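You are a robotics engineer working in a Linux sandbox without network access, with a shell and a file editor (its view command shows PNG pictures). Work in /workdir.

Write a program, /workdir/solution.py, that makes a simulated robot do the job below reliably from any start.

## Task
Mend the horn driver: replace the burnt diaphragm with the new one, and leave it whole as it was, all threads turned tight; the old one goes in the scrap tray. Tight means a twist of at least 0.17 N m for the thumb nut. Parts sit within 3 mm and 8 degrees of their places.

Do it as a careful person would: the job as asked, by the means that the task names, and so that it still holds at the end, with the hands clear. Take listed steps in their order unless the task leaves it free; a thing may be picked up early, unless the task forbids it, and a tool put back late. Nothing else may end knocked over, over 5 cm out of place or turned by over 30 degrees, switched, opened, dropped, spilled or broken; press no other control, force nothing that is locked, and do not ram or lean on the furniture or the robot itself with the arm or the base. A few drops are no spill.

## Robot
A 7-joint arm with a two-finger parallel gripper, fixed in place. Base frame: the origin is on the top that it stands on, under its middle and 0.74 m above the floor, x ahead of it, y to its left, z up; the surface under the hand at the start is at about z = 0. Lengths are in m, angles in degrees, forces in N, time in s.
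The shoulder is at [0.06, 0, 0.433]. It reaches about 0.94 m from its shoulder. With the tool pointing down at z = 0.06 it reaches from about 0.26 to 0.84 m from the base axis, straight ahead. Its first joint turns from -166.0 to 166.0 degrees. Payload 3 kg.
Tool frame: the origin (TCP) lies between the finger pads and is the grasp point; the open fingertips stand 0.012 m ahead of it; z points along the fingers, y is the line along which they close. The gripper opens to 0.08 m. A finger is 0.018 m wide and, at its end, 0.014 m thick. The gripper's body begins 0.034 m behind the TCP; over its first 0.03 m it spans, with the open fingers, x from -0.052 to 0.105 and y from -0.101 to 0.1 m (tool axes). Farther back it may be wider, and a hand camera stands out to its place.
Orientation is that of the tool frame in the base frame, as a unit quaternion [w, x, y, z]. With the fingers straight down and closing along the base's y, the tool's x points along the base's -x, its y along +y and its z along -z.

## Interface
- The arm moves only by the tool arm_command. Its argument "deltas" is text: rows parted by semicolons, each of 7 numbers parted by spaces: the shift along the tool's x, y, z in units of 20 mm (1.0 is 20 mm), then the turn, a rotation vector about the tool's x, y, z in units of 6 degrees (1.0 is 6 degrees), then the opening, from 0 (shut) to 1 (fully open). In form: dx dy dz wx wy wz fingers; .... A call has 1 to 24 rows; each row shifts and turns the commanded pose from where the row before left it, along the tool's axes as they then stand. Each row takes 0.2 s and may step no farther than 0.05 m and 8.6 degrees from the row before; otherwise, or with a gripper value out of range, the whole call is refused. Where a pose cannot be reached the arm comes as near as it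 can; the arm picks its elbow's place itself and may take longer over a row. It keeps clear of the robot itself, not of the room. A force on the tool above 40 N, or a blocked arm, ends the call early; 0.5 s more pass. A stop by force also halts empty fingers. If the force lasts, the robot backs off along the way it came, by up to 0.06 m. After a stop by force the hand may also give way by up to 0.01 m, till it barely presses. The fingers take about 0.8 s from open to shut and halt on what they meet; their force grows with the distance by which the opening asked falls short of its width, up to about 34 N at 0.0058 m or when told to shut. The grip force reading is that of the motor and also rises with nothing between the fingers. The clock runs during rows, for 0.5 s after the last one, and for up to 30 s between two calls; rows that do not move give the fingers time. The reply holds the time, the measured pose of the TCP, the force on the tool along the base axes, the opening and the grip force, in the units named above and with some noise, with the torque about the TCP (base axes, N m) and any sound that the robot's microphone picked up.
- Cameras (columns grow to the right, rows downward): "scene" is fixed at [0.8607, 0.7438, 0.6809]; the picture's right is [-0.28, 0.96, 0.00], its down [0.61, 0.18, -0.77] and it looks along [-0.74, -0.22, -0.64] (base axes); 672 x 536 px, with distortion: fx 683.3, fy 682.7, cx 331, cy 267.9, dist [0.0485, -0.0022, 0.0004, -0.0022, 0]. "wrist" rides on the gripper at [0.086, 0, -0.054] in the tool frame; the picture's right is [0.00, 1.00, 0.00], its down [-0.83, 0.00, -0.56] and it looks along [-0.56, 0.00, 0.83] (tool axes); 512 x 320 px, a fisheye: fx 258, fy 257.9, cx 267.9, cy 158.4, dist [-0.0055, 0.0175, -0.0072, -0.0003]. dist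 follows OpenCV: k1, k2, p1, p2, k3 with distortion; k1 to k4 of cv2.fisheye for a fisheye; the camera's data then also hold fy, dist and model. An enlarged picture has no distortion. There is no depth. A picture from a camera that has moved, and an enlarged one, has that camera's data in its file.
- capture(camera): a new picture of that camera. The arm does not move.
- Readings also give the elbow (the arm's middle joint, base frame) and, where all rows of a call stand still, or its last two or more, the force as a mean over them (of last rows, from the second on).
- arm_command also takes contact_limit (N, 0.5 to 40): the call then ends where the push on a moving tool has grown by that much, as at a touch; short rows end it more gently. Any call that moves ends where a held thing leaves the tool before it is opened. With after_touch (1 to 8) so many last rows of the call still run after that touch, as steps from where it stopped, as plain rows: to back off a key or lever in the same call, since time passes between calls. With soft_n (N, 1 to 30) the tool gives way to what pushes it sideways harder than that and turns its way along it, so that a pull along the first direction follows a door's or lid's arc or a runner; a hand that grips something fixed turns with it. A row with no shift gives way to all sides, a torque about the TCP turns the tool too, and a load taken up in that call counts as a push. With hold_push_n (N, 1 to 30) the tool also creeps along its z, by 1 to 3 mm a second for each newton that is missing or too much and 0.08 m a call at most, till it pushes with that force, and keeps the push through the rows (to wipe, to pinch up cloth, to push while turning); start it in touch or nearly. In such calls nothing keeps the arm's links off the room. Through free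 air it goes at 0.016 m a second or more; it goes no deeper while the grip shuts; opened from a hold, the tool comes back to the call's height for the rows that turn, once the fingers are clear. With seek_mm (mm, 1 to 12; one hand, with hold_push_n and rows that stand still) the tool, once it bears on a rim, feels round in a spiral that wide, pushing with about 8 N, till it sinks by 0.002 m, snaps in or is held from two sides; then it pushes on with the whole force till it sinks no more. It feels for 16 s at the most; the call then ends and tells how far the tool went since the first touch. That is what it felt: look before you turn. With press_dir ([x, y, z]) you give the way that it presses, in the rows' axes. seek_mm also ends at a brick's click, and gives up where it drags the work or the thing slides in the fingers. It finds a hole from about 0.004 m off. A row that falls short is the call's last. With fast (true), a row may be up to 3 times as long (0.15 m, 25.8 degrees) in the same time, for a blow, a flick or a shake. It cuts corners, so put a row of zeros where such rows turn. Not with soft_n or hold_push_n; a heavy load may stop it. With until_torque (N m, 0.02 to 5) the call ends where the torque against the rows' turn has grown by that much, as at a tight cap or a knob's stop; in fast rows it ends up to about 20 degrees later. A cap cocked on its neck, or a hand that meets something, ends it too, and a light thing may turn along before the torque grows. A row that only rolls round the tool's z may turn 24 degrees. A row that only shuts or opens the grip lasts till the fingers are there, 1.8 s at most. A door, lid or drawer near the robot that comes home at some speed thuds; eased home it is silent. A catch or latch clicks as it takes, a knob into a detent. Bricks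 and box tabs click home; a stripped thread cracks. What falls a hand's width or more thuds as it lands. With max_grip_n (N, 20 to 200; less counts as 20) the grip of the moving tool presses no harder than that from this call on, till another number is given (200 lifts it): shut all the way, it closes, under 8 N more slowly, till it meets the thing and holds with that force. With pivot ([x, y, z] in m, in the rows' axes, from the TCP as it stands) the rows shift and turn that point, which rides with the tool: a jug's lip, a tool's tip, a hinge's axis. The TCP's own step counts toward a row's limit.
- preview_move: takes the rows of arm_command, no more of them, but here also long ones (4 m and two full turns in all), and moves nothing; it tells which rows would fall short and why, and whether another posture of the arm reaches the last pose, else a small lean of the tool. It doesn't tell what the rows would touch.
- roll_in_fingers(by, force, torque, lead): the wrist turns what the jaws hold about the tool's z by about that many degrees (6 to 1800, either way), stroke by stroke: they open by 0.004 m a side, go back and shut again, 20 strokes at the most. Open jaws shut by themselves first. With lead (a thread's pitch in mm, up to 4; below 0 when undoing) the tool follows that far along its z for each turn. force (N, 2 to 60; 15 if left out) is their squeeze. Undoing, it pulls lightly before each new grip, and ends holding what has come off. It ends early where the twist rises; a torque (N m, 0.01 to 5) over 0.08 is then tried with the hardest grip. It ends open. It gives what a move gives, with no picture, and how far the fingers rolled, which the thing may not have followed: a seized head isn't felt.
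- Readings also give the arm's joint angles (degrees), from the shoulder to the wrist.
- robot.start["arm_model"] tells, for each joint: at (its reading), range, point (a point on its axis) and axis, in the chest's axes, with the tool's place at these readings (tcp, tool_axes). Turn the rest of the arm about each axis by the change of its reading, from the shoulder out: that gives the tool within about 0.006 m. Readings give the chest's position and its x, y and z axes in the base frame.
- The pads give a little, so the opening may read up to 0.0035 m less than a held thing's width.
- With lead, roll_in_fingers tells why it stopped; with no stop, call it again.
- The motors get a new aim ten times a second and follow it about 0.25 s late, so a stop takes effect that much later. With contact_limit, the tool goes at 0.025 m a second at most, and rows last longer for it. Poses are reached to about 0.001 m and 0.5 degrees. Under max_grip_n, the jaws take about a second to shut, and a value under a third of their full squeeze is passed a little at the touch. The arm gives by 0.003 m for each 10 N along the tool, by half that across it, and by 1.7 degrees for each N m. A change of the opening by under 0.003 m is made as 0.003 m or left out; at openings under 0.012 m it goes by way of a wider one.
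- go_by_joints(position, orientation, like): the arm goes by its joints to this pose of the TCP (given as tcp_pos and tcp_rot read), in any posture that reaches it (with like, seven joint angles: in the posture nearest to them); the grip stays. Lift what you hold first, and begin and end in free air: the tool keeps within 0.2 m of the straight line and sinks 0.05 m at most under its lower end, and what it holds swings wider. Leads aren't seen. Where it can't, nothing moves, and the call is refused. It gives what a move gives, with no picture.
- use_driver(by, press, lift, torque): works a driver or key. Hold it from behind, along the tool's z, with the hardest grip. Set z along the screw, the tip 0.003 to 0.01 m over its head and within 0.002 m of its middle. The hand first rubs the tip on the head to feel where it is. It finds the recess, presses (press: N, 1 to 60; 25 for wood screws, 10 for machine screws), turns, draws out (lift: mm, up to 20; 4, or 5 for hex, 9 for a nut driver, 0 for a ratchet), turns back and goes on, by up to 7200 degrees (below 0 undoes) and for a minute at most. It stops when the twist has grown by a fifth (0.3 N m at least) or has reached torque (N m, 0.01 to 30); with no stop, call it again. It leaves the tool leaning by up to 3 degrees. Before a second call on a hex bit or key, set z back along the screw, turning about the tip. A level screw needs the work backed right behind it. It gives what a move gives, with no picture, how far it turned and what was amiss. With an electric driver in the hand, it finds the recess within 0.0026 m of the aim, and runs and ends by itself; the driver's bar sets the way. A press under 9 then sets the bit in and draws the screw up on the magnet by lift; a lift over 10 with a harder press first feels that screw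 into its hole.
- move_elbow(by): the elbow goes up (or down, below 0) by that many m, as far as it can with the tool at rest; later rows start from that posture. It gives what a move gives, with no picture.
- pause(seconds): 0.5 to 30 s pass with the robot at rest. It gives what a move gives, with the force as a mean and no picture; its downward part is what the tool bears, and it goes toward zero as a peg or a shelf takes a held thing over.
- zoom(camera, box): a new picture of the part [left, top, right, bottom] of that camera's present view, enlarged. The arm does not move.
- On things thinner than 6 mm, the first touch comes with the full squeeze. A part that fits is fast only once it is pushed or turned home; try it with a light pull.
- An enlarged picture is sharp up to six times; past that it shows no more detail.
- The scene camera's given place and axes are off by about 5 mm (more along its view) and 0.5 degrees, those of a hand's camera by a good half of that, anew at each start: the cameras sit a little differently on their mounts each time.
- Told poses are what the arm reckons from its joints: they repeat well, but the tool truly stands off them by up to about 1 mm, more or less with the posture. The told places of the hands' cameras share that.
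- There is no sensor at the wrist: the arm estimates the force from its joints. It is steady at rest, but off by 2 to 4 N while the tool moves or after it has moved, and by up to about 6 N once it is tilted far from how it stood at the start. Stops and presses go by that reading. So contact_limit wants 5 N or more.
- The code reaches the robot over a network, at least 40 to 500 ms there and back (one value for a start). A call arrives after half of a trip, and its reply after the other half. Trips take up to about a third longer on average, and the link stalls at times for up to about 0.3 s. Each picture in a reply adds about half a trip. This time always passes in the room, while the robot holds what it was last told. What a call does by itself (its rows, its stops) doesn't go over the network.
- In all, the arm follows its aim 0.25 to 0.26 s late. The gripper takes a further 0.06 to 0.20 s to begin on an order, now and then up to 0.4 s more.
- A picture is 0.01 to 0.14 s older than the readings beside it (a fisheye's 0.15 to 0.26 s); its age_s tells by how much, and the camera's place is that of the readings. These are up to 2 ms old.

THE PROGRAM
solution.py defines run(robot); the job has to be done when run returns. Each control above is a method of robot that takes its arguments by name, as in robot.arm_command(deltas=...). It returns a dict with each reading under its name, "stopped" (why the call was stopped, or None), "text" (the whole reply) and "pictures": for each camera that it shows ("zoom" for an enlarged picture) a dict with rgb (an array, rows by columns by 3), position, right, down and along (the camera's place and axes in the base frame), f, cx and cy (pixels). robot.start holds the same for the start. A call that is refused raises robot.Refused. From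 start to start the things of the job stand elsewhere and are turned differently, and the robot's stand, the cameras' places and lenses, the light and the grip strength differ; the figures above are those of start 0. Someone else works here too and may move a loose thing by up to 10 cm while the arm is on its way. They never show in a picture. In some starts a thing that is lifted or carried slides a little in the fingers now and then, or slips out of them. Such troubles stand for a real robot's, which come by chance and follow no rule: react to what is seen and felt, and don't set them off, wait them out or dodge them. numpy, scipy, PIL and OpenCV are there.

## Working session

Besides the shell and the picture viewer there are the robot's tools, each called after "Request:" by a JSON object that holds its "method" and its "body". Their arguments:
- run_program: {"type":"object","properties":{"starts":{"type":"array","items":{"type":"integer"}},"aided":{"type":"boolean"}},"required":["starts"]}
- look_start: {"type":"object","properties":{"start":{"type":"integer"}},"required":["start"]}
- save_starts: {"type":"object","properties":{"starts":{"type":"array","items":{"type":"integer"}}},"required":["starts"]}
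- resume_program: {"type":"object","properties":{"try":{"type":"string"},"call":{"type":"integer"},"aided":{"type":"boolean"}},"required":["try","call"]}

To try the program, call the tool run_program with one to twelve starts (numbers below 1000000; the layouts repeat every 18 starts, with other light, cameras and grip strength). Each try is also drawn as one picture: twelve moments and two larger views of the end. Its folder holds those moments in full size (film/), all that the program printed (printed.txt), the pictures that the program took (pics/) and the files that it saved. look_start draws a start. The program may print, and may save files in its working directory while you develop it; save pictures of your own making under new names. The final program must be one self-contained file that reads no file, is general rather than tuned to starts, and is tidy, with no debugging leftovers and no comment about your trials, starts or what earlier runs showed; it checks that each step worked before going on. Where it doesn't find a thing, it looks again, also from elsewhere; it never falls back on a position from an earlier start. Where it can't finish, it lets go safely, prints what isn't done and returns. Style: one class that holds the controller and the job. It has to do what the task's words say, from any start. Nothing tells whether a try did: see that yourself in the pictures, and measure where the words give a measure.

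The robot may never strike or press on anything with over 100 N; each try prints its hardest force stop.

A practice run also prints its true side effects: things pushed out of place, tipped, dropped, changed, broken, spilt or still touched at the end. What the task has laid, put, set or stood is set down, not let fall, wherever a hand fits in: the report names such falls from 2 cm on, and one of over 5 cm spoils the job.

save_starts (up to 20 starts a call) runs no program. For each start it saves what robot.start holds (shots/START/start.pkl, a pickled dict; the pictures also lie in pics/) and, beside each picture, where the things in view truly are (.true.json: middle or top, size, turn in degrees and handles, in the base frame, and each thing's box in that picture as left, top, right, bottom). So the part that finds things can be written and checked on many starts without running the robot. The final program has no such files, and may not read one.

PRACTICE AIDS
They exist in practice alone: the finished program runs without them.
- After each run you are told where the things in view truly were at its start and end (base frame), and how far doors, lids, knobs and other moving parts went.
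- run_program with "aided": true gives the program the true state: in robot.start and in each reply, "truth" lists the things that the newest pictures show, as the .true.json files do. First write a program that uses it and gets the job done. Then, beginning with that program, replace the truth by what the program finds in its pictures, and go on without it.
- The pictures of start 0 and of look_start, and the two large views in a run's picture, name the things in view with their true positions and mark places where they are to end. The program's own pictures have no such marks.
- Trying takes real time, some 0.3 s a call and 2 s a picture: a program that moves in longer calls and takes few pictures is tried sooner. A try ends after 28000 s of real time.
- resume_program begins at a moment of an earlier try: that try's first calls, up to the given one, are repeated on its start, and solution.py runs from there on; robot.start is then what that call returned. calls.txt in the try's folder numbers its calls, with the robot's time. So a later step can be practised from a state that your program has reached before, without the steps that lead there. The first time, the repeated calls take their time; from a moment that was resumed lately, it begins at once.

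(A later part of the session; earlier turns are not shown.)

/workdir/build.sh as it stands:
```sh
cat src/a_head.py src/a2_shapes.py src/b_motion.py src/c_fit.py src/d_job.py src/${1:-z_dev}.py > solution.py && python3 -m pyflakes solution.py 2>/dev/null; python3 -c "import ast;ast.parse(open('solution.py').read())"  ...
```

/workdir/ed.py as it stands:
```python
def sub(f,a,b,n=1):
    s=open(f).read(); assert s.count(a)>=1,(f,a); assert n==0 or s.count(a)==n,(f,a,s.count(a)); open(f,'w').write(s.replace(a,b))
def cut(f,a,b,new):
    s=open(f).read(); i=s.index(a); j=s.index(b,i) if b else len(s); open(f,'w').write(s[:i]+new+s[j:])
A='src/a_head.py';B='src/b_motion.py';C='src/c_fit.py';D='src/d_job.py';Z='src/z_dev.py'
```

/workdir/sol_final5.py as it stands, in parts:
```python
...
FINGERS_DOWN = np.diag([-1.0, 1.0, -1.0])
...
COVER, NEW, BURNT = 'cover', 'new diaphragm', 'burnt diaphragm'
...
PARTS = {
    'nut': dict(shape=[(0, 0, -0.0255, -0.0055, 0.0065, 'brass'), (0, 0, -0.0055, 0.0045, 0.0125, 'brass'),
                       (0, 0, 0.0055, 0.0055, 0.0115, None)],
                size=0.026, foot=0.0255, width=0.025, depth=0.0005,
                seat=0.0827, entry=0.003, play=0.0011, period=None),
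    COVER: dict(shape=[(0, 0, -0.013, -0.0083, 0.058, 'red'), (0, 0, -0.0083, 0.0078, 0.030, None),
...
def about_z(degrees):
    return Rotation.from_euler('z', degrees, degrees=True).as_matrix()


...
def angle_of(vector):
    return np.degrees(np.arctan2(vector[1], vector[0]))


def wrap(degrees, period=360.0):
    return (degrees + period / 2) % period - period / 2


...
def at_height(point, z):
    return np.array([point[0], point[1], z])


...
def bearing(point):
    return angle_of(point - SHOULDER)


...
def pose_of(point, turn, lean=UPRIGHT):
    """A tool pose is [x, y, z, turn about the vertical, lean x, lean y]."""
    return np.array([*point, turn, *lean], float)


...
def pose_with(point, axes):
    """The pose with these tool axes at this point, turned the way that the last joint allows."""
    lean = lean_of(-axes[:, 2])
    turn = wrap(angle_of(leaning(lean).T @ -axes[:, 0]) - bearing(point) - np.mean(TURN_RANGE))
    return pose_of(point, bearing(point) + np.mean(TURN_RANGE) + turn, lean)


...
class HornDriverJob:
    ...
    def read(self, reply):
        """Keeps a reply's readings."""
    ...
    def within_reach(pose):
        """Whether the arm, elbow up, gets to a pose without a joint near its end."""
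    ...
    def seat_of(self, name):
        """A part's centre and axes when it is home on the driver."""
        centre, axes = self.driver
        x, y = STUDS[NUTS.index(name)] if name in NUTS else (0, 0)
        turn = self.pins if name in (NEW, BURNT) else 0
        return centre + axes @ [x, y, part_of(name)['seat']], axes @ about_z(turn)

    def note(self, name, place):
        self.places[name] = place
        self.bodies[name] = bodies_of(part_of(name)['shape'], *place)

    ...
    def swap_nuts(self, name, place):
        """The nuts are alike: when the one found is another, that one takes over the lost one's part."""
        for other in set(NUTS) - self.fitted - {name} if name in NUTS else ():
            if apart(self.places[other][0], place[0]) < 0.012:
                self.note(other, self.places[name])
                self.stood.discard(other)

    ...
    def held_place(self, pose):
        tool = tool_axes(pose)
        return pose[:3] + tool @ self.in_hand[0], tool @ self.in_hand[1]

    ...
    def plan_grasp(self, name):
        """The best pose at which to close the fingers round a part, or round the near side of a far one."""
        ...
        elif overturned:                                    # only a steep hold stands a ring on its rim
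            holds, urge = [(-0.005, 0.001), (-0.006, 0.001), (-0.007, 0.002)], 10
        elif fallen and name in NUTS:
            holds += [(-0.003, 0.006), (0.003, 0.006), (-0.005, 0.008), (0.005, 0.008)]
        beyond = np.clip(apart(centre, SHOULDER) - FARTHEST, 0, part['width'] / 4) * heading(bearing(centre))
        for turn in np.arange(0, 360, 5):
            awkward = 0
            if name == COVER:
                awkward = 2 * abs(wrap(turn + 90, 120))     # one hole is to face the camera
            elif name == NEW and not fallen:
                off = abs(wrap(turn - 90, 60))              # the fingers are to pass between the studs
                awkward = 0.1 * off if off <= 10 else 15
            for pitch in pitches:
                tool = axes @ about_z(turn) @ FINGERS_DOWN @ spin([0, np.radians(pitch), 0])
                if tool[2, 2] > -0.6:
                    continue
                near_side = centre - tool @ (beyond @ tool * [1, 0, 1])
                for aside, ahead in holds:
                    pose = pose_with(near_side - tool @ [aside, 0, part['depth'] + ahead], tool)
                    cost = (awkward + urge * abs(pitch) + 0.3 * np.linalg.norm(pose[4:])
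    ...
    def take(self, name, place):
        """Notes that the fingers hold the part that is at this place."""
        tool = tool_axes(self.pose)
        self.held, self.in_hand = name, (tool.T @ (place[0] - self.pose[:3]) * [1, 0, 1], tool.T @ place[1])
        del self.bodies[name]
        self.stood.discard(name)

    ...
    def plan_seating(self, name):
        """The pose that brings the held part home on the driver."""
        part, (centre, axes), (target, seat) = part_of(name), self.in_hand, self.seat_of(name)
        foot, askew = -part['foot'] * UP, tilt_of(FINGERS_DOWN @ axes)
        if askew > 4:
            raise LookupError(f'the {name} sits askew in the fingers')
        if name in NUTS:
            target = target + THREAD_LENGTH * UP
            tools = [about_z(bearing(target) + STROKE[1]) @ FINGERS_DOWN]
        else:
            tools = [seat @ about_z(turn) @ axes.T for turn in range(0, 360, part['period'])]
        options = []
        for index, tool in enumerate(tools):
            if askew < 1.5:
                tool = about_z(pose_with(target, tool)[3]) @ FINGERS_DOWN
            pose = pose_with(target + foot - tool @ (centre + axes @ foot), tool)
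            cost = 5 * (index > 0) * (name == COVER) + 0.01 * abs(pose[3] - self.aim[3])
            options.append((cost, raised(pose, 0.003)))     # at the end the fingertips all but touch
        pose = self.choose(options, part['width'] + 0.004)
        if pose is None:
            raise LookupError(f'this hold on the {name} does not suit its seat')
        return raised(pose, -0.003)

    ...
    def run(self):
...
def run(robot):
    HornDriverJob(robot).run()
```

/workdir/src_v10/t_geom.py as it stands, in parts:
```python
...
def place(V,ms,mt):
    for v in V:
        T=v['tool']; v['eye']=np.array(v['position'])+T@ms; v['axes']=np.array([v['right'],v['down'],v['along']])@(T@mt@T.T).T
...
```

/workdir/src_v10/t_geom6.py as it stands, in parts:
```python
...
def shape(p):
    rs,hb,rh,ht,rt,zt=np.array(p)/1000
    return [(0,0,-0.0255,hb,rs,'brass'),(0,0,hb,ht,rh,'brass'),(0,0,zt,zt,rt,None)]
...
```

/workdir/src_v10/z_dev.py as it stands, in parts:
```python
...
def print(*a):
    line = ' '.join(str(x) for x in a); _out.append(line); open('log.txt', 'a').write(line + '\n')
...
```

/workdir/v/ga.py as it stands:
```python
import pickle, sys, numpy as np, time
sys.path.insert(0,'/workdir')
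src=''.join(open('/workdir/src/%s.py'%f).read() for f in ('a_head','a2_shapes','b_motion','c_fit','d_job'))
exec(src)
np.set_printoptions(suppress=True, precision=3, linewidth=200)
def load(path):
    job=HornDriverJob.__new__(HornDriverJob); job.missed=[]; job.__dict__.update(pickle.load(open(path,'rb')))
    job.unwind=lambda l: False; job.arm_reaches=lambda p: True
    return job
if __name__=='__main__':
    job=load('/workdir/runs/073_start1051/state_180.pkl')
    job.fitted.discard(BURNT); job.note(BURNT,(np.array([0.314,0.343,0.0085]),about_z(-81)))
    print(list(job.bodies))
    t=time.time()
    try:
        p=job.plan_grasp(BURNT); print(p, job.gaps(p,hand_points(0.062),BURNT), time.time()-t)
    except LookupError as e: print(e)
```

View /workdir/v/n1071.png

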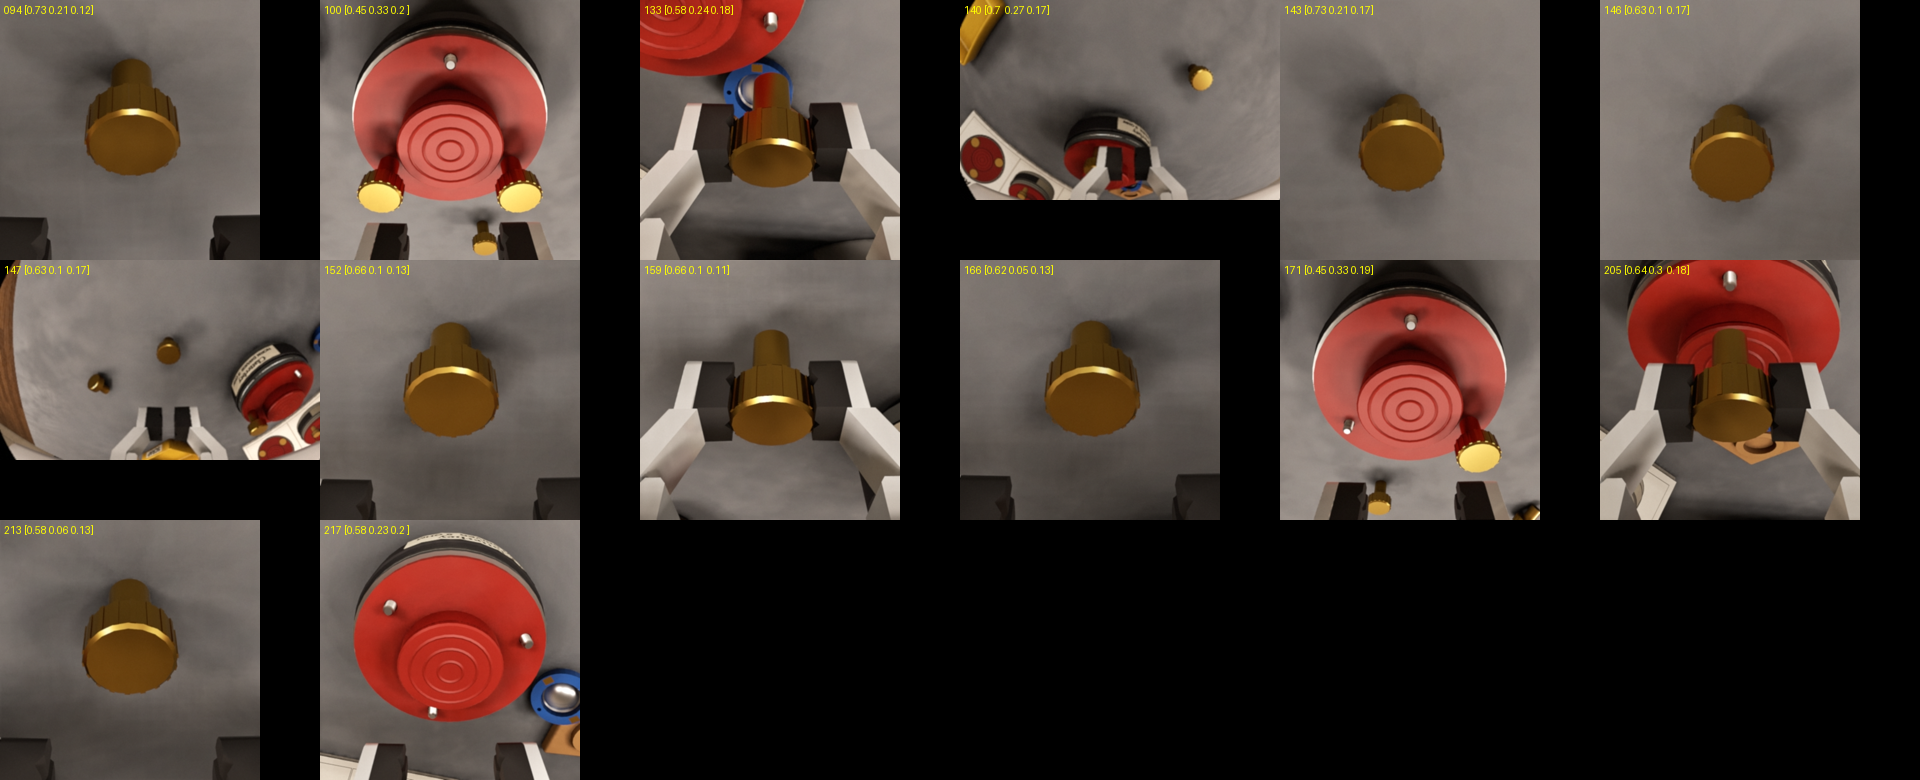

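```bash
cd /workdir && python3 - <<'E'
from ed import *
sub(C,"""                self.note(other, self.places[name])
""","""                self.note(other, (at_height(self.places[name][0], PARTS['nut']['foot']), np.eye(3)))
""")
sub(D,"""                awkward = 2 * abs(wrap(turn + 90, 120))     # one hole is to face the camera
""","""                awkward = 2 * abs(wrap(turn + 90, 120))     # one hole is to face the camera
                home, seat = self.seat_of(name)             # and it is to go back the way it sat
                awkward += 30 * (not self.within_reach(pose_with(home, seat @ about_z(turn) @ FINGERS_DOWN)))
""")
sub(D,"cost = 5 * (index > 0) * (name == COVER)","cost = 60 * (index > 0) * (name == COVER)")
E
cat > v/gh.py <<'E'
exec(open('/workdir/v/ga.py').read().split("if __name__")[0])
import glob
from multiprocessing import Pool
def one(run):
    f=sorted(glob.glob(run+'/state_*.pkl'),key=lambda f:int(f.split('_')[-1][:-4]))
    J=[j for j in map(load,f) if COVER not in j.fitted and COVER in j.stood]
    if not J: return None
    job=J[0]; job.fitted={NEW}; job.bodies.pop(BURNT,None); job.note(NEW,job.seat_of(NEW)); place=job.places[COVER]; out=[]
    for a in (-80,0,80,170):
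        job.note(COVER,place); job.aim=pose_of(at_height(place[0],0.12),bearing(place[0])+a)
        g=job.plan_grasp(COVER); job.pose=job.aim=g; job.take(COVER,place)
        p=job.plan_seating(COVER); A=job.held_place(p)[1]
        out.append((round(g[3]-bearing(g[:3])),round(float(wrap(angle_of(A[:,0])-angle_of(job.driver[1][:,0]))))))
    return run[-14:],out
if __name__=='__main__':
    runs=[r[:-12] for r in sorted(glob.glob('/workdir/runs/0[5-7]*/state_0.pkl'))]
    with Pool(6) as p:
        for r in p.map(one,runs):
            if r: print(r)
E
python3 v/gh.py; sh build.sh z_final; awk 'length>110' solution.py | wc -l; diff sol_final5.py solution.py
```

```text
('s/057_start109', [(-30, 0), (-30, 0), (90, 0), (90, 0)])
('s/057_start167', [(-30, 0), (-30, 0), (90, 0), (90, 0)])
('s/057_start217', [(-30, 0), (-30, 0), (90, 0), (90, 0)])
('s/057_start235', [(-29, 0), (-29, 0), (91, 0), (91, 0)])
('s/057_start314', [(-60, 0), (60, 0), (60, 0), (60, 0)])
('s/057_start346', [(-80, 0), (40, 0), (40, 0), (40, 0)])
('s/057_start349', [(-40, 0), (-40, 0), (80, 0), (80, 0)])
('s/057_start359', [(-80, 0), (40, 0), (40, 0), (160, 0)])
('/062_start1011', [(-60, 0), (60, 0), (60, 0), (60, 0)])
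('/067_start1021', [(-70, 0), (50, 0), (50, 0), (50, 0)])
('/067_start1022', [(-61, 0), (59, 0), (59, 0), (59, 0)])
('/067_start1023', [(-40, 0), (-40, 0), (80, 0), (80, 0)])
('/067_start1025', [(-80, 0), (40, 0), (40, 0), (160, 0)])
('/067_start1026', [(20, 0), (20, 0), (20, 0), (140, 0)])
('/067_start1028', [(-70, 0), (50, 0), (50, 0), (50, 0)])
('/067_start1029', [(-55, 0), (-55, 0), (65, 0), (65, 0)])
('/067_start1030', [(-90, 0), (30, 0), (30, 0), (30, 0)])
('/067_start1032', [(-70, 0), (50, 0), (50, 0), (50, 0)])
('/067_start1033', [(-40, 0), (-40, 0), (80, 0), (80, 0)])
('/067_start1035', [(-60, 0), (-60, 0), (60, 0), (180, 0)])
('/067_start1036', [(-65, 0), (55, 0), (55, 0), (55, 0)])
('/071_start1026', [(20, 0), (20, 0), (20, 0), (140, 0)])
('/071_start1028', [(-68, 0), (52, 0), (52, 0), (52, 0)])
('/071_start1029', [(-60, 0), (60, 0), (60, 0), (60, 0)])
('/071_start1035', [(-60, 0), (60, 0), (60, 0), (180, 0)])
('s/071_start109', [(-29, 0), (-29, 0), (91, 0), (91, 0)])
('/073_start1051', [(-40, 0), (-40, 0), (80, 0), (80, 0)])
('/079_start1071', [(-60, 0), (60, 0), (60, 0), (180, 0)])
1569 solution.py
0
1059c1059
<                 self.note(other, self.places[name])
---
>                 self.note(other, (at_height(self.places[name][0], PARTS['nut']['foot']), np.eye(3)))
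1158a1159,1160
>                 home, seat = self.seat_of(name)             # and it is to go back the way it sat
>                 awkward += 30 * (not self.within_reach(pose_with(home, seat @ about_z(turn) @ FINGERS_DOWN)))
1336c1338
<             cost = 5 * (index > 0) * (name == COVER) + 0.01 * abs(pose[3] - self.aim[3])
---
>             cost = 60 * (index > 0) * (name == COVER) + 0.01 * abs(pose[3] - self.aim[3])
```

```bash
cd /workdir && cp solution.py sol_final6.py && rm -rf src_v11 && cp -r src src_v11 && md5sum solution.py
```

```text
1bd54cd098a6a2b778eefb355c1c24b7  solution.py
```

Request:
{"method": "run_program", "body": {"starts": [1074,1075,1076,1077,1078,1079,1080,1081,1082]}}

```text
start 1074: the program ran to its end; ended at 1128 s after 505 calls; force stops 0; side effects: none; picture: runs/080_start1074/film.png
truly, at the start (base frame, m): new diaphragm middle [0.105, 0.757, 0.013], turned 5.0 degrees; driver cover middle [0.281, 0.6, 0.063], turned -90.0 degrees; thumb nut middle [0.326, 0.6, 0.073], turned -90.0 degrees; thumb nut middle [0.257, 0.64, 0.073], turned -90.0 degrees; thumb nut middle [0.257, 0.56, 0.073], turned -90.0 degrees; scrap top [0.3, 0.3, 0.004], turned -94.0 degrees; driver magnet middle [0.28, 0.6, 0.033], turned -90.0 degrees; scrap tray middle [0.3, 0.3, 0.014], turned -94.0 degrees
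truly, at the end (base frame, m): driver cover middle [0.279, 0.598, 0.063], turned -91.0 degrees; thumb nut middle [0.325, 0.598, 0.072], turned 178.0 degrees; thumb nut middle [0.257, 0.638, 0.072], turned 175.0 degrees; thumb nut middle [0.256, 0.558, 0.072], turned -167.0 degrees; burnt diaphragm middle [0.298, 0.3, 0.011], turned -126.0 degrees; scrap top [0.3, 0.3, 0.004], turned -94.0 degrees; driver magnet middle [0.279, 0.598, 0.033], turned -90.0 degrees; driver leaflet middle [0.562, 0.602, 0.133], turned -88.0 degrees; cork rest middle [0.14, 0.804, 0.009], turned -55.0 degrees; scrap tray middle [0.3, 0.3, 0.014], turned -94.0 degrees
The driver is mended.

start 1075: the program ran to its end; ended at 1162 s after 539 calls; force stops 0; side effects: none; picture: runs/080_start1075/film.png
truly, at the start (base frame, m): new diaphragm middle [0.825, 0.157, 0.011], turned 131.0 degrees; driver cover middle [0.65, 0.169, 0.063], turned 180.0 degrees; thumb nut middle [0.65, 0.124, 0.073], turned 180.0 degrees; thumb nut middle [0.69, 0.193, 0.073], turned 180.0 degrees; thumb nut middle [0.61, 0.193, 0.073], turned 180.0 degrees; scrap top [0.35, 0.15, 0.004], turned 176.0 degrees; driver leaflet middle [0.582, -0.105, 0.133], turned 172.0 degrees; scrap tray middle [0.35, 0.15, 0.014], turned 176.0 degrees
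truly, at the end (base frame, m): driver cover middle [0.648, 0.169, 0.063], turned -180.0 degrees; thumb nut middle [0.649, 0.124, 0.072], turned -1.0 degrees; thumb nut middle [0.688, 0.193, 0.072], turned 69.0 degrees; thumb nut middle [0.609, 0.192, 0.072], turned 85.0 degrees; burnt diaphragm middle [0.35, 0.149, 0.011], turned -153.0 degrees; scrap top [0.35, 0.15, 0.004], turned 176.0 degrees; driver magnet middle [0.649, 0.17, 0.033], turned -180.0 degrees; cork rest middle [0.787, 0.1, 0.009], turned 178.0 degrees; driver leaflet middle [0.582, -0.105, 0.133], turned 172.0 degrees; scrap tray middle [0.35, 0.15, 0.014], turned 176.0 degrees
Setback: the new diaphragm sits askew in the fingers.
The driver is mended.

start 1076: the program ran to its end; ended at 1280 s after 505 calls; force stops 0; side effects: none; picture: runs/080_start1076/film.png
truly, at the start (base frame, m): new diaphragm middle [0.609, 0.414, 0.007], turned 26.0 degrees; driver cover middle [0.481, 0.438, 0.063], turned -135.0 degrees; thumb nut middle [0.513, 0.406, 0.073], turned -135.0 degrees; thumb nut middle [0.493, 0.483, 0.073], turned -135.0 degrees; thumb nut middle [0.436, 0.427, 0.073], turned -135.0 degrees; scrap top [0.283, 0.212, 0.004], turned -139.0 degrees; driver magnet middle [0.481, 0.438, 0.033], turned -135.0 degrees; scrap tray middle [0.283, 0.212, 0.014], turned -139.0 degrees
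truly, at the end (base frame, m): driver cover middle [0.482, 0.439, 0.063], turned -135.0 degrees; thumb nut middle [0.514, 0.406, 0.072], turned 125.0 degrees; thumb nut middle [0.493, 0.483, 0.072], turned 45.0 degrees; thumb nut middle [0.437, 0.427, 0.072], turned 127.0 degrees; burnt diaphragm middle [0.281, 0.211, 0.011], turned -106.0 degrees; scrap top [0.283, 0.212, 0.004], turned -139.0 degrees; driver magnet middle [0.481, 0.439, 0.033], turned -135.0 degrees; driver leaflet middle [0.716, 0.237, 0.133], turned -131.0 degrees; cork rest middle [0.636, 0.608, 0.009], turned -127.0 degrees; scrap tray middle [0.283, 0.212, 0.014], turned -139.0 degrees
The driver is mended.

start 1077: the program ran to its end; ended at 1157 s after 502 calls; force stops 0; side effects: none; picture: runs/080_start1077/film.png
truly, at the start (base frame, m): new diaphragm middle [0.603, 0.432, 0.007], turned -149.0 degrees; driver cover middle [0.623, 0.297, 0.063], turned -135.0 degrees; thumb nut middle [0.655, 0.264, 0.073], turned -135.0 degrees; thumb nut middle [0.634, 0.341, 0.073], turned -135.0 degrees; thumb nut middle [0.578, 0.285, 0.073], turned -135.0 degrees; scrap top [0.424, 0.071, 0.004], turned -139.0 degrees; scrap tray middle [0.424, 0.071, 0.014], turned -139.0 degrees; driver magnet middle [0.622, 0.297, 0.033], turned -135.0 degrees; driver leaflet middle [0.737, 0.08, 0.133], turned -123.0 degrees
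truly, at the end (base frame, m): driver cover middle [0.622, 0.296, 0.063], turned -134.0 degrees; thumb nut middle [0.655, 0.264, 0.072], turned 120.0 degrees; thumb nut middle [0.633, 0.341, 0.072], turned 102.0 degrees; thumb nut middle [0.577, 0.284, 0.072], turned 129.0 degrees; burnt diaphragm middle [0.423, 0.071, 0.011], turned -164.0 degrees; scrap top [0.424, 0.071, 0.004], turned -139.0 degrees; driver magnet middle [0.621, 0.296, 0.033], turned -134.0 degrees; driver leaflet middle [0.737, 0.08, 0.133], turned -123.0 degrees; cork rest middle [0.778, 0.467, 0.009], turned -127.0 degrees; scrap tray middle [0.424, 0.071, 0.014], turned -139.0 degrees
The driver is mended.

start 1078: the program ran to its end; ended at 1321 s after 607 calls; force stops 0; side effects: none; picture: runs/080_start1078/film.png
truly, at the start (base frame, m): new diaphragm middle [0.783, 0.179, 0.007], turned 59.0 degrees; driver cover middle [0.65, 0.169, 0.063], turned 180.0 degrees; thumb nut middle [0.65, 0.124, 0.073], turned 180.0 degrees; thumb nut middle [0.69, 0.193, 0.073], turned 180.0 degrees; thumb nut middle [0.61, 0.193, 0.073], turned 180.0 degrees; scrap top [0.35, 0.15, 0.004], turned 176.0 degrees; driver leaflet middle [0.535, -0.097, 0.133], turned -179.0 degrees
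truly, at the end (base frame, m): driver cover middle [0.652, 0.17, 0.063], turned 179.0 degrees; thumb nut middle [0.65, 0.124, 0.072], turned -91.0 degrees; thumb nut middle [0.691, 0.193, 0.072], turned -132.0 degrees; thumb nut middle [0.611, 0.193, 0.072], turned 82.0 degrees; burnt diaphragm middle [0.349, 0.151, 0.011], turned -152.0 degrees; scrap top [0.35, 0.15, 0.004], turned 176.0 degrees; driver magnet middle [0.651, 0.17, 0.033], turned 180.0 degrees; driver leaflet middle [0.535, -0.097, 0.133], turned -179.0 degrees; cork rest middle [0.88, 0.18, 0.009], turned -172.0 degrees; scrap tray middle [0.35, 0.15, 0.014], turned 176.0 degrees
Setback: the third nut slipped out of the fingers.
Setback: the first nut slipped out of the fingers.
Setback: the first nut sits askew in the fingers.
Setback: the third nut slipped out of the fingers.
The driver is mended.

start 1079: the program ran to its end; ended at 1165 s after 523 calls; force stops 0; side effects: none; picture: runs/080_start1079/film.png
truly, at the start (base frame, m): new diaphragm middle [0.668, -0.19, 0.007], turned -52.0 degrees; driver cover middle [0.438, -0.128, 0.063], turned 135.0 degrees; thumb nut middle [0.406, -0.16, 0.073], turned 135.0 degrees; thumb nut middle [0.483, -0.139, 0.073], turned 135.0 degrees; thumb nut middle [0.427, -0.083, 0.073], turned 135.0 degrees; scrap top [0.212, 0.071, 0.004], turned 131.0 degrees; driver leaflet middle [0.274, -0.346, 0.133], turned 118.0 degrees; driver magnet middle [0.438, -0.127, 0.033], turned 135.0 degrees; cork rest middle [0.616, -0.145, 0.009], turned 141.0 degrees
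truly, at the end (base frame, m): driver cover middle [0.438, -0.128, 0.063], turned 135.0 degrees; thumb nut middle [0.406, -0.161, 0.072], turned 12.0 degrees; thumb nut middle [0.483, -0.14, 0.072], turned 59.0 degrees; thumb nut middle [0.426, -0.084, 0.072], turned 46.0 degrees; burnt diaphragm middle [0.201, 0.066, 0.011], turned 176.0 degrees; scrap top [0.212, 0.071, 0.004], turned 131.0 degrees; driver magnet middle [0.438, -0.128, 0.033], turned 136.0 degrees; cork rest middle [0.616, -0.145, 0.009], turned 141.0 degrees; driver leaflet middle [0.274, -0.346, 0.133], turned 118.0 degrees; scrap tray middle [0.212, 0.071, 0.014], turned 131.0 degrees
The driver is mended.

start 1080: the program ran to its end; ended at 1256 s after 537 calls; force stops 0; side effects: none; picture: runs/080_start1080/film.png
truly, at the start (base frame, m): new diaphragm middle [0.026, 0.519, 0.017], turned -152.0 degrees; driver cover middle [0.155, 0.552, 0.063], turned 45.0 degrees; thumb nut middle [0.123, 0.584, 0.073], turned 45.0 degrees; thumb nut middle [0.144, 0.507, 0.073], turned 45.0 degrees; thumb nut middle [0.2, 0.563, 0.073], turned 45.0 degrees; scrap top [0.354, 0.778, 0.004], turned 41.0 degrees; driver magnet middle [0.156, 0.552, 0.033], turned 45.0 degrees; cork rest middle [0.031, 0.47, 0.009], turned 44.0 degrees
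truly, at the end (base frame, m): driver cover middle [0.154, 0.551, 0.063], turned 44.0 degrees; thumb nut middle [0.123, 0.584, 0.072], turned 31.0 degrees; thumb nut middle [0.142, 0.506, 0.072], turned -119.0 degrees; thumb nut middle [0.199, 0.562, 0.072], turned -69.0 degrees; burnt diaphragm middle [0.341, 0.779, 0.011], turned -49.0 degrees; scrap top [0.349, 0.778, 0.004], turned 41.0 degrees; driver magnet middle [0.155, 0.551, 0.033], turned 44.0 degrees; cork rest middle [0.032, 0.469, 0.009], turned 44.0 degrees; driver leaflet middle [0.013, 0.764, 0.133], turned 50.0 degrees; scrap tray middle [0.349, 0.778, 0.014], turned 41.0 degrees
Setback: the new diaphragm sits askew in the fingers.
Setback: the new diaphragm slipped out of the fingers.
The driver is mended.

start 1081: the program ran to its end; ended at 1161 s after 534 calls; force stops 0; side effects: none; picture: runs/080_start1081/film.png
truly, at the start (base frame, m): new diaphragm middle [0.228, 0.715, 0.007], turned -153.0 degrees; driver cover middle [0.281, 0.6, 0.063], turned -90.0 degrees; thumb nut middle [0.326, 0.6, 0.073], turned -90.0 degrees; thumb nut middle [0.257, 0.64, 0.073], turned -90.0 degrees; thumb nut middle [0.257, 0.56, 0.073], turned -90.0 degrees; scrap top [0.3, 0.3, 0.004], turned -94.0 degrees; scrap tray middle [0.3, 0.3, 0.014], turned -94.0 degrees; driver magnet middle [0.28, 0.6, 0.033], turned -90.0 degrees; driver leaflet middle [0.551, 0.644, 0.133], turned -105.0 degrees
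truly, at the end (base frame, m): driver cover middle [0.281, 0.6, 0.063], turned -91.0 degrees; thumb nut middle [0.326, 0.599, 0.072], turned 163.0 degrees; thumb nut middle [0.258, 0.64, 0.072], turned -94.0 degrees; thumb nut middle [0.257, 0.56, 0.072], turned 180.0 degrees; burnt diaphragm middle [0.299, 0.299, 0.011], turned -68.0 degrees; scrap top [0.3, 0.3, 0.004], turned -94.0 degrees; driver magnet middle [0.28, 0.6, 0.033], turned -90.0 degrees; driver leaflet middle [0.551, 0.644, 0.133], turned -105.0 degrees; cork rest middle [0.27, 0.83, 0.009], turned -82.0 degrees; scrap tray middle [0.3, 0.3, 0.014], turned -94.0 degrees
Setback: this hold on the new diaphragm does not suit its seat.
The driver is mended.

start 1082: the program ran to its end; ended at 1401 s after 553 calls; force stops 0; side effects: none; picture: runs/080_start1082/film.png
truly, at the start (base frame, m): new diaphragm middle [0.044, -0.591, 0.007], turned 165.0 degrees; driver cover middle [0.17, -0.5, 0.063], turned 90.0 degrees; thumb nut middle [0.124, -0.5, 0.073], turned 90.0 degrees; thumb nut middle [0.193, -0.54, 0.073], turned 90.0 degrees; thumb nut middle [0.193, -0.46, 0.073], turned 90.0 degrees; scrap top [0.15, -0.2, 0.004], turned 86.0 degrees; driver leaflet middle [-0.161, -0.474, 0.133], turned 90.0 degrees; driver magnet middle [0.17, -0.5, 0.033], turned 90.0 degrees; scrap tray middle [0.15, -0.2, 0.014], turned 86.0 degrees
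truly, at the end (base frame, m): driver cover middle [0.169, -0.499, 0.063], turned 89.0 degrees; thumb nut middle [0.124, -0.499, 0.072], turned -86.0 degrees; thumb nut middle [0.192, -0.54, 0.072], turned 4.0 degrees; thumb nut middle [0.193, -0.46, 0.072], turned -40.0 degrees; burnt diaphragm middle [0.156, -0.197, 0.011], turned 83.0 degrees; scrap top [0.15, -0.2, 0.004], turned 86.0 degrees; driver magnet middle [0.17, -0.5, 0.033], turned 89.0 degrees; cork rest middle [0.18, -0.73, 0.009], turned 98.0 degrees; driver leaflet middle [-0.161, -0.474, 0.133], turned 90.0 degrees; scrap tray middle [0.15, -0.2, 0.014], turned 86.0 degrees
Setback: the first nut is no longer where it was.
Setback: the first nut sits askew in the fingers.
The driver is mended.
```

Request:
{"method": "run_program", "body": {"starts": [1083,1084,1085,1086,1087,1088,1089,1090,1091]}}

```text
start 1083: the program ran to its end; ended at 1301 s after 559 calls; force stops 0; side effects: none; picture: runs/081_start1083/film.png
truly, at the start (base frame, m): new diaphragm middle [0.067, -0.777, 0.011], turned 39.0 degrees; driver cover middle [0.12, -0.5, 0.063], turned 90.0 degrees; thumb nut middle [0.074, -0.5, 0.073], turned 90.0 degrees; thumb nut middle [0.143, -0.54, 0.073], turned 90.0 degrees; thumb nut middle [0.143, -0.46, 0.073], turned 90.0 degrees; scrap top [0.1, -0.2, 0.004], turned 86.0 degrees; driver magnet middle [0.12, -0.5, 0.033], turned 90.0 degrees; scrap tray middle [0.1, -0.2, 0.014], turned 86.0 degrees; driver leaflet middle [-0.176, -0.483, 0.133], turned 97.0 degrees; cork rest middle [0.054, -0.713, 0.009], turned 78.0 degrees
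truly, at the end (base frame, m): driver cover middle [0.12, -0.5, 0.063], turned 88.0 degrees; thumb nut middle [0.074, -0.499, 0.072], turned -4.0 degrees; thumb nut middle [0.142, -0.54, 0.072], turned 5.0 degrees; thumb nut middle [0.144, -0.461, 0.072], turned 86.0 degrees; burnt diaphragm middle [0.095, -0.214, 0.011], turned 166.0 degrees; scrap top [0.1, -0.2, 0.004], turned 86.0 degrees; driver magnet middle [0.12, -0.5, 0.033], turned 89.0 degrees; cork rest middle [0.054, -0.713, 0.009], turned 78.0 degrees; driver leaflet middle [-0.176, -0.483, 0.133], turned 97.0 degrees; scrap tray middle [0.1, -0.2, 0.014], turned 86.0 degrees
Setback: the new diaphragm sits askew in the fingers.
The driver is mended.

start 1084: the program ran to its end; ended at 1362 s after 585 calls; force stops 0; side effects: none; picture: runs/081_start1084/film.png
truly, at the start (base frame, m): new diaphragm middle [0.321, -0.637, 0.007], turned -81.0 degrees; driver cover middle [0.22, -0.4, 0.063], turned 90.0 degrees; thumb nut middle [0.174, -0.4, 0.073], turned 90.0 degrees; thumb nut middle [0.243, -0.44, 0.073], turned 90.0 degrees; thumb nut middle [0.243, -0.36, 0.073], turned 90.0 degrees; scrap top [0.2, -0.1, 0.004], turned 86.0 degrees; driver magnet middle [0.22, -0.4, 0.033], turned 90.0 degrees; cork rest middle [0.286, -0.562, 0.009], turned 72.0 degrees; driver leaflet middle [-0.088, -0.45, 0.133], turned 95.0 degrees; scrap tray middle [0.2, -0.1, 0.014], turned 86.0 degrees
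truly, at the end (base frame, m): driver cover middle [0.219, -0.399, 0.063], turned 88.0 degrees; thumb nut middle [0.173, -0.398, 0.072], turned 11.0 degrees; thumb nut middle [0.241, -0.44, 0.072], turned -6.0 degrees; thumb nut middle [0.244, -0.36, 0.072], turned 21.0 degrees; burnt diaphragm middle [0.2, -0.101, 0.011], turned 109.0 degrees; scrap top [0.2, -0.1, 0.004], turned 86.0 degrees; driver magnet middle [0.219, -0.399, 0.033], turned 88.0 degrees; cork rest middle [0.286, -0.561, 0.009], turned 72.0 degrees; driver leaflet middle [-0.088, -0.45, 0.133], turned 95.0 degrees; scrap tray middle [0.2, -0.1, 0.014], turned 86.0 degrees
Setback: the cover slipped out of the fingers.
Setback: the first nut is no longer where it was.
Setback: the first nut sits askew in the fingers.
The driver is mended.

start 1085: the program ran to its end; ended at 1329 s after 594 calls; force stops 0; side effects: none; picture: runs/081_start1085/film.png
truly, at the start (base frame, m): new diaphragm middle [0.421, 0.581, 0.007], turned -163.0 degrees; driver cover middle [0.28, 0.6, 0.063], turned -90.0 degrees; thumb nut middle [0.326, 0.6, 0.073], turned -90.0 degrees; thumb nut middle [0.257, 0.64, 0.073], turned -90.0 degrees; thumb nut middle [0.257, 0.56, 0.073], turned -90.0 degrees; scrap top [0.3, 0.3, 0.004], turned -94.0 degrees; scrap tray middle [0.3, 0.3, 0.014], turned -94.0 degrees; driver magnet middle [0.28, 0.6, 0.033], turned -90.0 degrees; driver leaflet middle [0.594, 0.559, 0.133], turned -98.0 degrees
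truly, at the end (base frame, m): driver cover middle [0.28, 0.598, 0.063], turned -90.0 degrees; thumb nut middle [0.326, 0.598, 0.072], turned -104.0 degrees; thumb nut middle [0.257, 0.638, 0.072], turned -95.0 degrees; thumb nut middle [0.256, 0.558, 0.072], turned 180.0 degrees; burnt diaphragm middle [0.3, 0.3, 0.011], turned -68.0 degrees; scrap top [0.3, 0.3, 0.004], turned -94.0 degrees; driver magnet middle [0.28, 0.598, 0.033], turned -90.0 degrees; driver leaflet middle [0.594, 0.559, 0.133], turned -98.0 degrees; cork rest middle [0.27, 0.83, 0.009], turned -82.0 degrees; scrap tray middle [0.3, 0.3, 0.014], turned -94.0 degrees
Setback: the third nut is no longer where it was.
Setback: the third nut sits askew in the fingers.
Setback: the third nut sits askew in the fingers.
The driver is mended.

start 1086: the program ran to its end; ended at 1173 s after 540 calls; force stops 0; side effects: none; picture: runs/081_start1086/film.png
truly, at the start (base frame, m): new diaphragm middle [0.794, 0.262, 0.007], turned -69.0 degrees; driver cover middle [0.65, 0.169, 0.063], turned 180.0 degrees; thumb nut middle [0.65, 0.124, 0.073], turned 180.0 degrees; thumb nut middle [0.69, 0.193, 0.073], turned 180.0 degrees; thumb nut middle [0.61, 0.193, 0.073], turned 180.0 degrees; scrap top [0.35, 0.15, 0.004], turned 176.0 degrees; scrap tray middle [0.35, 0.15, 0.014], turned 176.0 degrees
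truly, at the end (base frame, m): driver cover middle [0.651, 0.169, 0.063], turned 179.0 degrees; thumb nut middle [0.649, 0.123, 0.072], turned 80.0 degrees; thumb nut middle [0.691, 0.191, 0.072], turned -11.0 degrees; thumb nut middle [0.611, 0.193, 0.072], turned 76.0 degrees; burnt diaphragm middle [0.349, 0.149, 0.011], turned -152.0 degrees; scrap top [0.35, 0.15, 0.004], turned 176.0 degrees; driver magnet middle [0.65, 0.169, 0.033], turned 179.0 degrees; driver leaflet middle [0.699, -0.074, 0.133], turned 172.0 degrees; cork rest middle [0.877, 0.27, 0.009], turned -141.0 degrees; scrap tray middle [0.35, 0.15, 0.014], turned 176.0 degrees
Setback: the new diaphragm sits askew in the fingers.
The driver is mended.

start 1087: the program ran to its end; ended at 1325 s after 537 calls; force stops 0; side effects: none; picture: runs/081_start1087/film.png
truly, at the start (base frame, m): new diaphragm middle [0.24, 0.752, 0.007], turned -69.0 degrees; driver cover middle [0.281, 0.5, 0.063], turned -90.0 degrees; thumb nut middle [0.326, 0.5, 0.073], turned -90.0 degrees; thumb nut middle [0.257, 0.54, 0.073], turned -90.0 degrees; thumb nut middle [0.257, 0.46, 0.073], turned -90.0 degrees; scrap top [0.3, 0.2, 0.004], turned -94.0 degrees; driver magnet middle [0.28, 0.5, 0.033], turned -90.0 degrees; driver leaflet middle [0.555, 0.511, 0.133], turned -106.0 degrees; scrap tray middle [0.3, 0.2, 0.014], turned -94.0 degrees
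truly, at the end (base frame, m): driver cover middle [0.281, 0.501, 0.063], turned -91.0 degrees; thumb nut middle [0.326, 0.499, 0.072], turned -178.0 degrees; thumb nut middle [0.258, 0.541, 0.072], turned -170.0 degrees; thumb nut middle [0.256, 0.461, 0.072], turned 171.0 degrees; burnt diaphragm middle [0.296, 0.199, 0.011], turned -119.0 degrees; scrap top [0.3, 0.2, 0.004], turned -94.0 degrees; driver magnet middle [0.28, 0.5, 0.033], turned -91.0 degrees; driver leaflet middle [0.555, 0.511, 0.133], turned -106.0 degrees; cork rest middle [0.208, 0.669, 0.009], turned -49.0 degrees; scrap tray middle [0.3, 0.2, 0.014], turned -94.0 degrees
Setback: the new diaphragm sits askew in the fingers.
The driver is mended.

start 1088: the program ran to its end; ended at 1444 s after 551 calls; force stops 0; side effects: none; picture: runs/081_start1088/film.png
truly, at the start (base frame, m): new diaphragm middle [0.552, 0.465, 0.007], turned 39.0 degrees; driver cover middle [0.41, 0.509, 0.063], turned -135.0 degrees; thumb nut middle [0.443, 0.477, 0.073], turned -135.0 degrees; thumb nut middle [0.422, 0.554, 0.073], turned -135.0 degrees; thumb nut middle [0.366, 0.497, 0.073], turned -135.0 degrees; scrap top [0.212, 0.283, 0.004], turned -139.0 degrees
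truly, at the end (base frame, m): driver cover middle [0.412, 0.508, 0.063], turned -136.0 degrees; thumb nut middle [0.443, 0.475, 0.072], turned 134.0 degrees; thumb nut middle [0.424, 0.552, 0.072], turned 118.0 degrees; thumb nut middle [0.366, 0.497, 0.072], turned 127.0 degrees; burnt diaphragm middle [0.21, 0.282, 0.011], turned -163.0 degrees; scrap top [0.212, 0.283, 0.004], turned -139.0 degrees; driver magnet middle [0.411, 0.508, 0.033], turned -136.0 degrees; driver leaflet middle [0.657, 0.331, 0.133], turned -141.0 degrees; cork rest middle [0.566, 0.679, 0.009], turned -127.0 degrees; scrap tray middle [0.212, 0.283, 0.014], turned -139.0 degrees
Setback: the new diaphragm sits askew in the fingers.
The driver is mended.

start 1089: the program ran to its end; ended at 1192 s after 574 calls; force stops 0; side effects: none; picture: runs/081_start1089/film.png
truly, at the start (base frame, m): new diaphragm middle [0.396, 0.216, 0.013], turned -78.0 degrees; driver cover middle [0.509, 0.269, 0.063], turned 45.0 degrees; thumb nut middle [0.477, 0.301, 0.073], turned 45.0 degrees; thumb nut middle [0.497, 0.224, 0.073], turned 45.0 degrees; thumb nut middle [0.554, 0.28, 0.073], turned 45.0 degrees; scrap top [0.707, 0.495, 0.004], turned 41.0 degrees; driver leaflet middle [0.294, 0.481, 0.133], turned 41.0 degrees; cork rest middle [0.328, 0.201, 0.009], turned 51.0 degrees
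truly, at the end (base frame, m): driver cover middle [0.508, 0.269, 0.063], turned 44.0 degrees; thumb nut middle [0.477, 0.302, 0.072], turned -43.0 degrees; thumb nut middle [0.496, 0.224, 0.072], turned -74.0 degrees; thumb nut middle [0.553, 0.28, 0.072], turned -83.0 degrees; burnt diaphragm middle [0.702, 0.494, 0.011], turned 149.0 degrees; scrap top [0.707, 0.492, 0.004], turned 41.0 degrees; driver magnet middle [0.509, 0.269, 0.033], turned 44.0 degrees; cork rest middle [0.328, 0.201, 0.009], turned 51.0 degrees; scrap tray middle [0.707, 0.492, 0.014], turned 41.0 degrees; driver leaflet middle [0.294, 0.481, 0.133], turned 41.0 degrees
Setback: the cover slipped out of the fingers.
Setback: the new diaphragm sits askew in the fingers.
The driver is mended.

start 1090: the program ran to its end; ended at 1320 s after 546 calls; force stops 0; side effects: none; picture: runs/081_start1090/film.png
truly, at the start (base frame, m): new diaphragm middle [0.789, 0.062, 0.013], turned 176.0 degrees; driver cover middle [0.55, 0.119, 0.063], turned 180.0 degrees; thumb nut middle [0.55, 0.074, 0.073], turned 180.0 degrees; thumb nut middle [0.59, 0.143, 0.073], turned 180.0 degrees; thumb nut middle [0.51, 0.143, 0.073], turned 180.0 degrees; scrap top [0.25, 0.1, 0.004], turned 176.0 degrees; driver magnet middle [0.55, 0.12, 0.033], turned 180.0 degrees; driver leaflet middle [0.434, -0.144, 0.133], turned -170.0 degrees; scrap tray middle [0.25, 0.1, 0.014], turned 176.0 degrees; cork rest middle [0.745, 0.023, 0.009], turned -157.0 degrees
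truly, at the end (base frame, m): driver cover middle [0.55, 0.118, 0.063], turned 178.0 degrees; thumb nut middle [0.548, 0.073, 0.072], turned 90.0 degrees; thumb nut middle [0.59, 0.141, 0.072], turned 72.0 degrees; thumb nut middle [0.511, 0.144, 0.072], turned -173.0 degrees; burnt diaphragm middle [0.244, 0.098, 0.011], turned 139.0 degrees; scrap top [0.25, 0.1, 0.004], turned 176.0 degrees; driver magnet middle [0.55, 0.119, 0.033], turned 178.0 degrees; cork rest middle [0.745, 0.023, 0.009], turned -157.0 degrees; driver leaflet middle [0.434, -0.144, 0.133], turned -170.0 degrees; scrap tray middle [0.25, 0.1, 0.014], turned 176.0 degrees
Setback: the new diaphragm sits askew in the fingers.
The driver is mended.

start 1091: the program ran to its end; ended at 1100 s after 493 calls; force stops 0; side effects: none; picture: runs/081_start1091/film.png
truly, at the start (base frame, m): new diaphragm middle [0.175, 0.749, 0.007], turned -156.0 degrees; driver cover middle [0.281, 0.5, 0.063], turned -90.0 degrees; thumb nut middle [0.326, 0.5, 0.073], turned -90.0 degrees; thumb nut middle [0.257, 0.54, 0.073], turned -90.0 degrees; thumb nut middle [0.257, 0.46, 0.073], turned -90.0 degrees; scrap top [0.3, 0.2, 0.004], turned -94.0 degrees; driver magnet middle [0.28, 0.5, 0.033], turned -90.0 degrees
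truly, at the end (base frame, m): driver cover middle [0.281, 0.499, 0.063], turned -91.0 degrees; thumb nut middle [0.327, 0.499, 0.072], turned -176.0 degrees; thumb nut middle [0.258, 0.539, 0.072], turned -180.0 degrees; thumb nut middle [0.257, 0.459, 0.072], turned 178.0 degrees; burnt diaphragm middle [0.297, 0.199, 0.011], turned -65.0 degrees; scrap top [0.3, 0.2, 0.004], turned -94.0 degrees; driver magnet middle [0.281, 0.499, 0.033], turned -90.0 degrees; driver leaflet middle [0.555, 0.517, 0.133], turned -99.0 degrees; cork rest middle [0.27, 0.73, 0.009], turned -82.0 degrees; scrap tray middle [0.3, 0.2, 0.014], turned -94.0 degrees
The driver is mended.
```

```bash
cd /workdir && cmp solution.py sol_final6.py && echo "solution.py is the validated build" && grep -c "^class " solution.py; grep -n -i "truth\|open(\|pickle\|debug\|start [0-9]" solution.py; cat runs/08[01]_start*/printed.txt | sort | uniq -c | sort -rn; grep -l slipped runs/08[01]_start*/printed.txt | wc -l
python3 - <<'E'
import glob, numpy as np, cv2
from PIL import Image, ImageDraw
runs=sorted(glob.glob('runs/08[01]_start*'))
T=Image.new('RGB',(300*6,300*3)); E=Image.new('RGB',(330*6,248*3))
for i,r in enumerate(runs):
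    best=None
    for f in sorted(glob.glob(r+'/pics/*zoom.png')):
        a=np.array(Image.open(f).convert('RGB')); h=cv2.cvtColor(a.astype(np.float32)/255,cv2.COLOR_RGB2HSV); H,W=a.shape[:2]
        if ((h[...,0]>195)&(h[...,0]<260)&(h[...,1]>0.25)&(h[...,2]>0.1))[H//3:3*H//4,W//3:2*W//3].mean()>0.07: best=f
    im=Image.open(best).convert('RGB'); im.thumbnail((300,300)); ImageDraw.Draw(im).text((4,4),r[-4:],fill=(255,255,0)); T.paste(im,(300*(i%6),300*(i//6)))
    e=Image.open(r+'/film.png').convert('RGB').crop((53,600,587,1000)).resize((330,248)); ImageDraw.Draw(e).text((4,4),r[-4:],fill=(0,255,255)); E.paste(e,(330*(i%6),248*(i//6)))
T.save('v/tabs_final.png'); E.save('v/end_final.png')
E
```

```text
solution.py is the validated build
1
     18 The driver is mended.
      8 Setback: the new diaphragm sits askew in the fingers.
      3 Setback: the first nut sits askew in the fingers.
      2 Setback: the third nut slipped out of the fingers.
      2 Setback: the third nut sits askew in the fingers.
      2 Setback: the first nut is no longer where it was.
      2 Setback: the cover slipped out of the fingers.
      1 Setback: this hold on the new diaphragm does not suit its seat.
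      1 Setback: the third nut is no longer where it was.
      1 Setback: the new diaphragm slipped out of the fingers.
      1 Setback: the first nut slipped out of the fingers.
4
```

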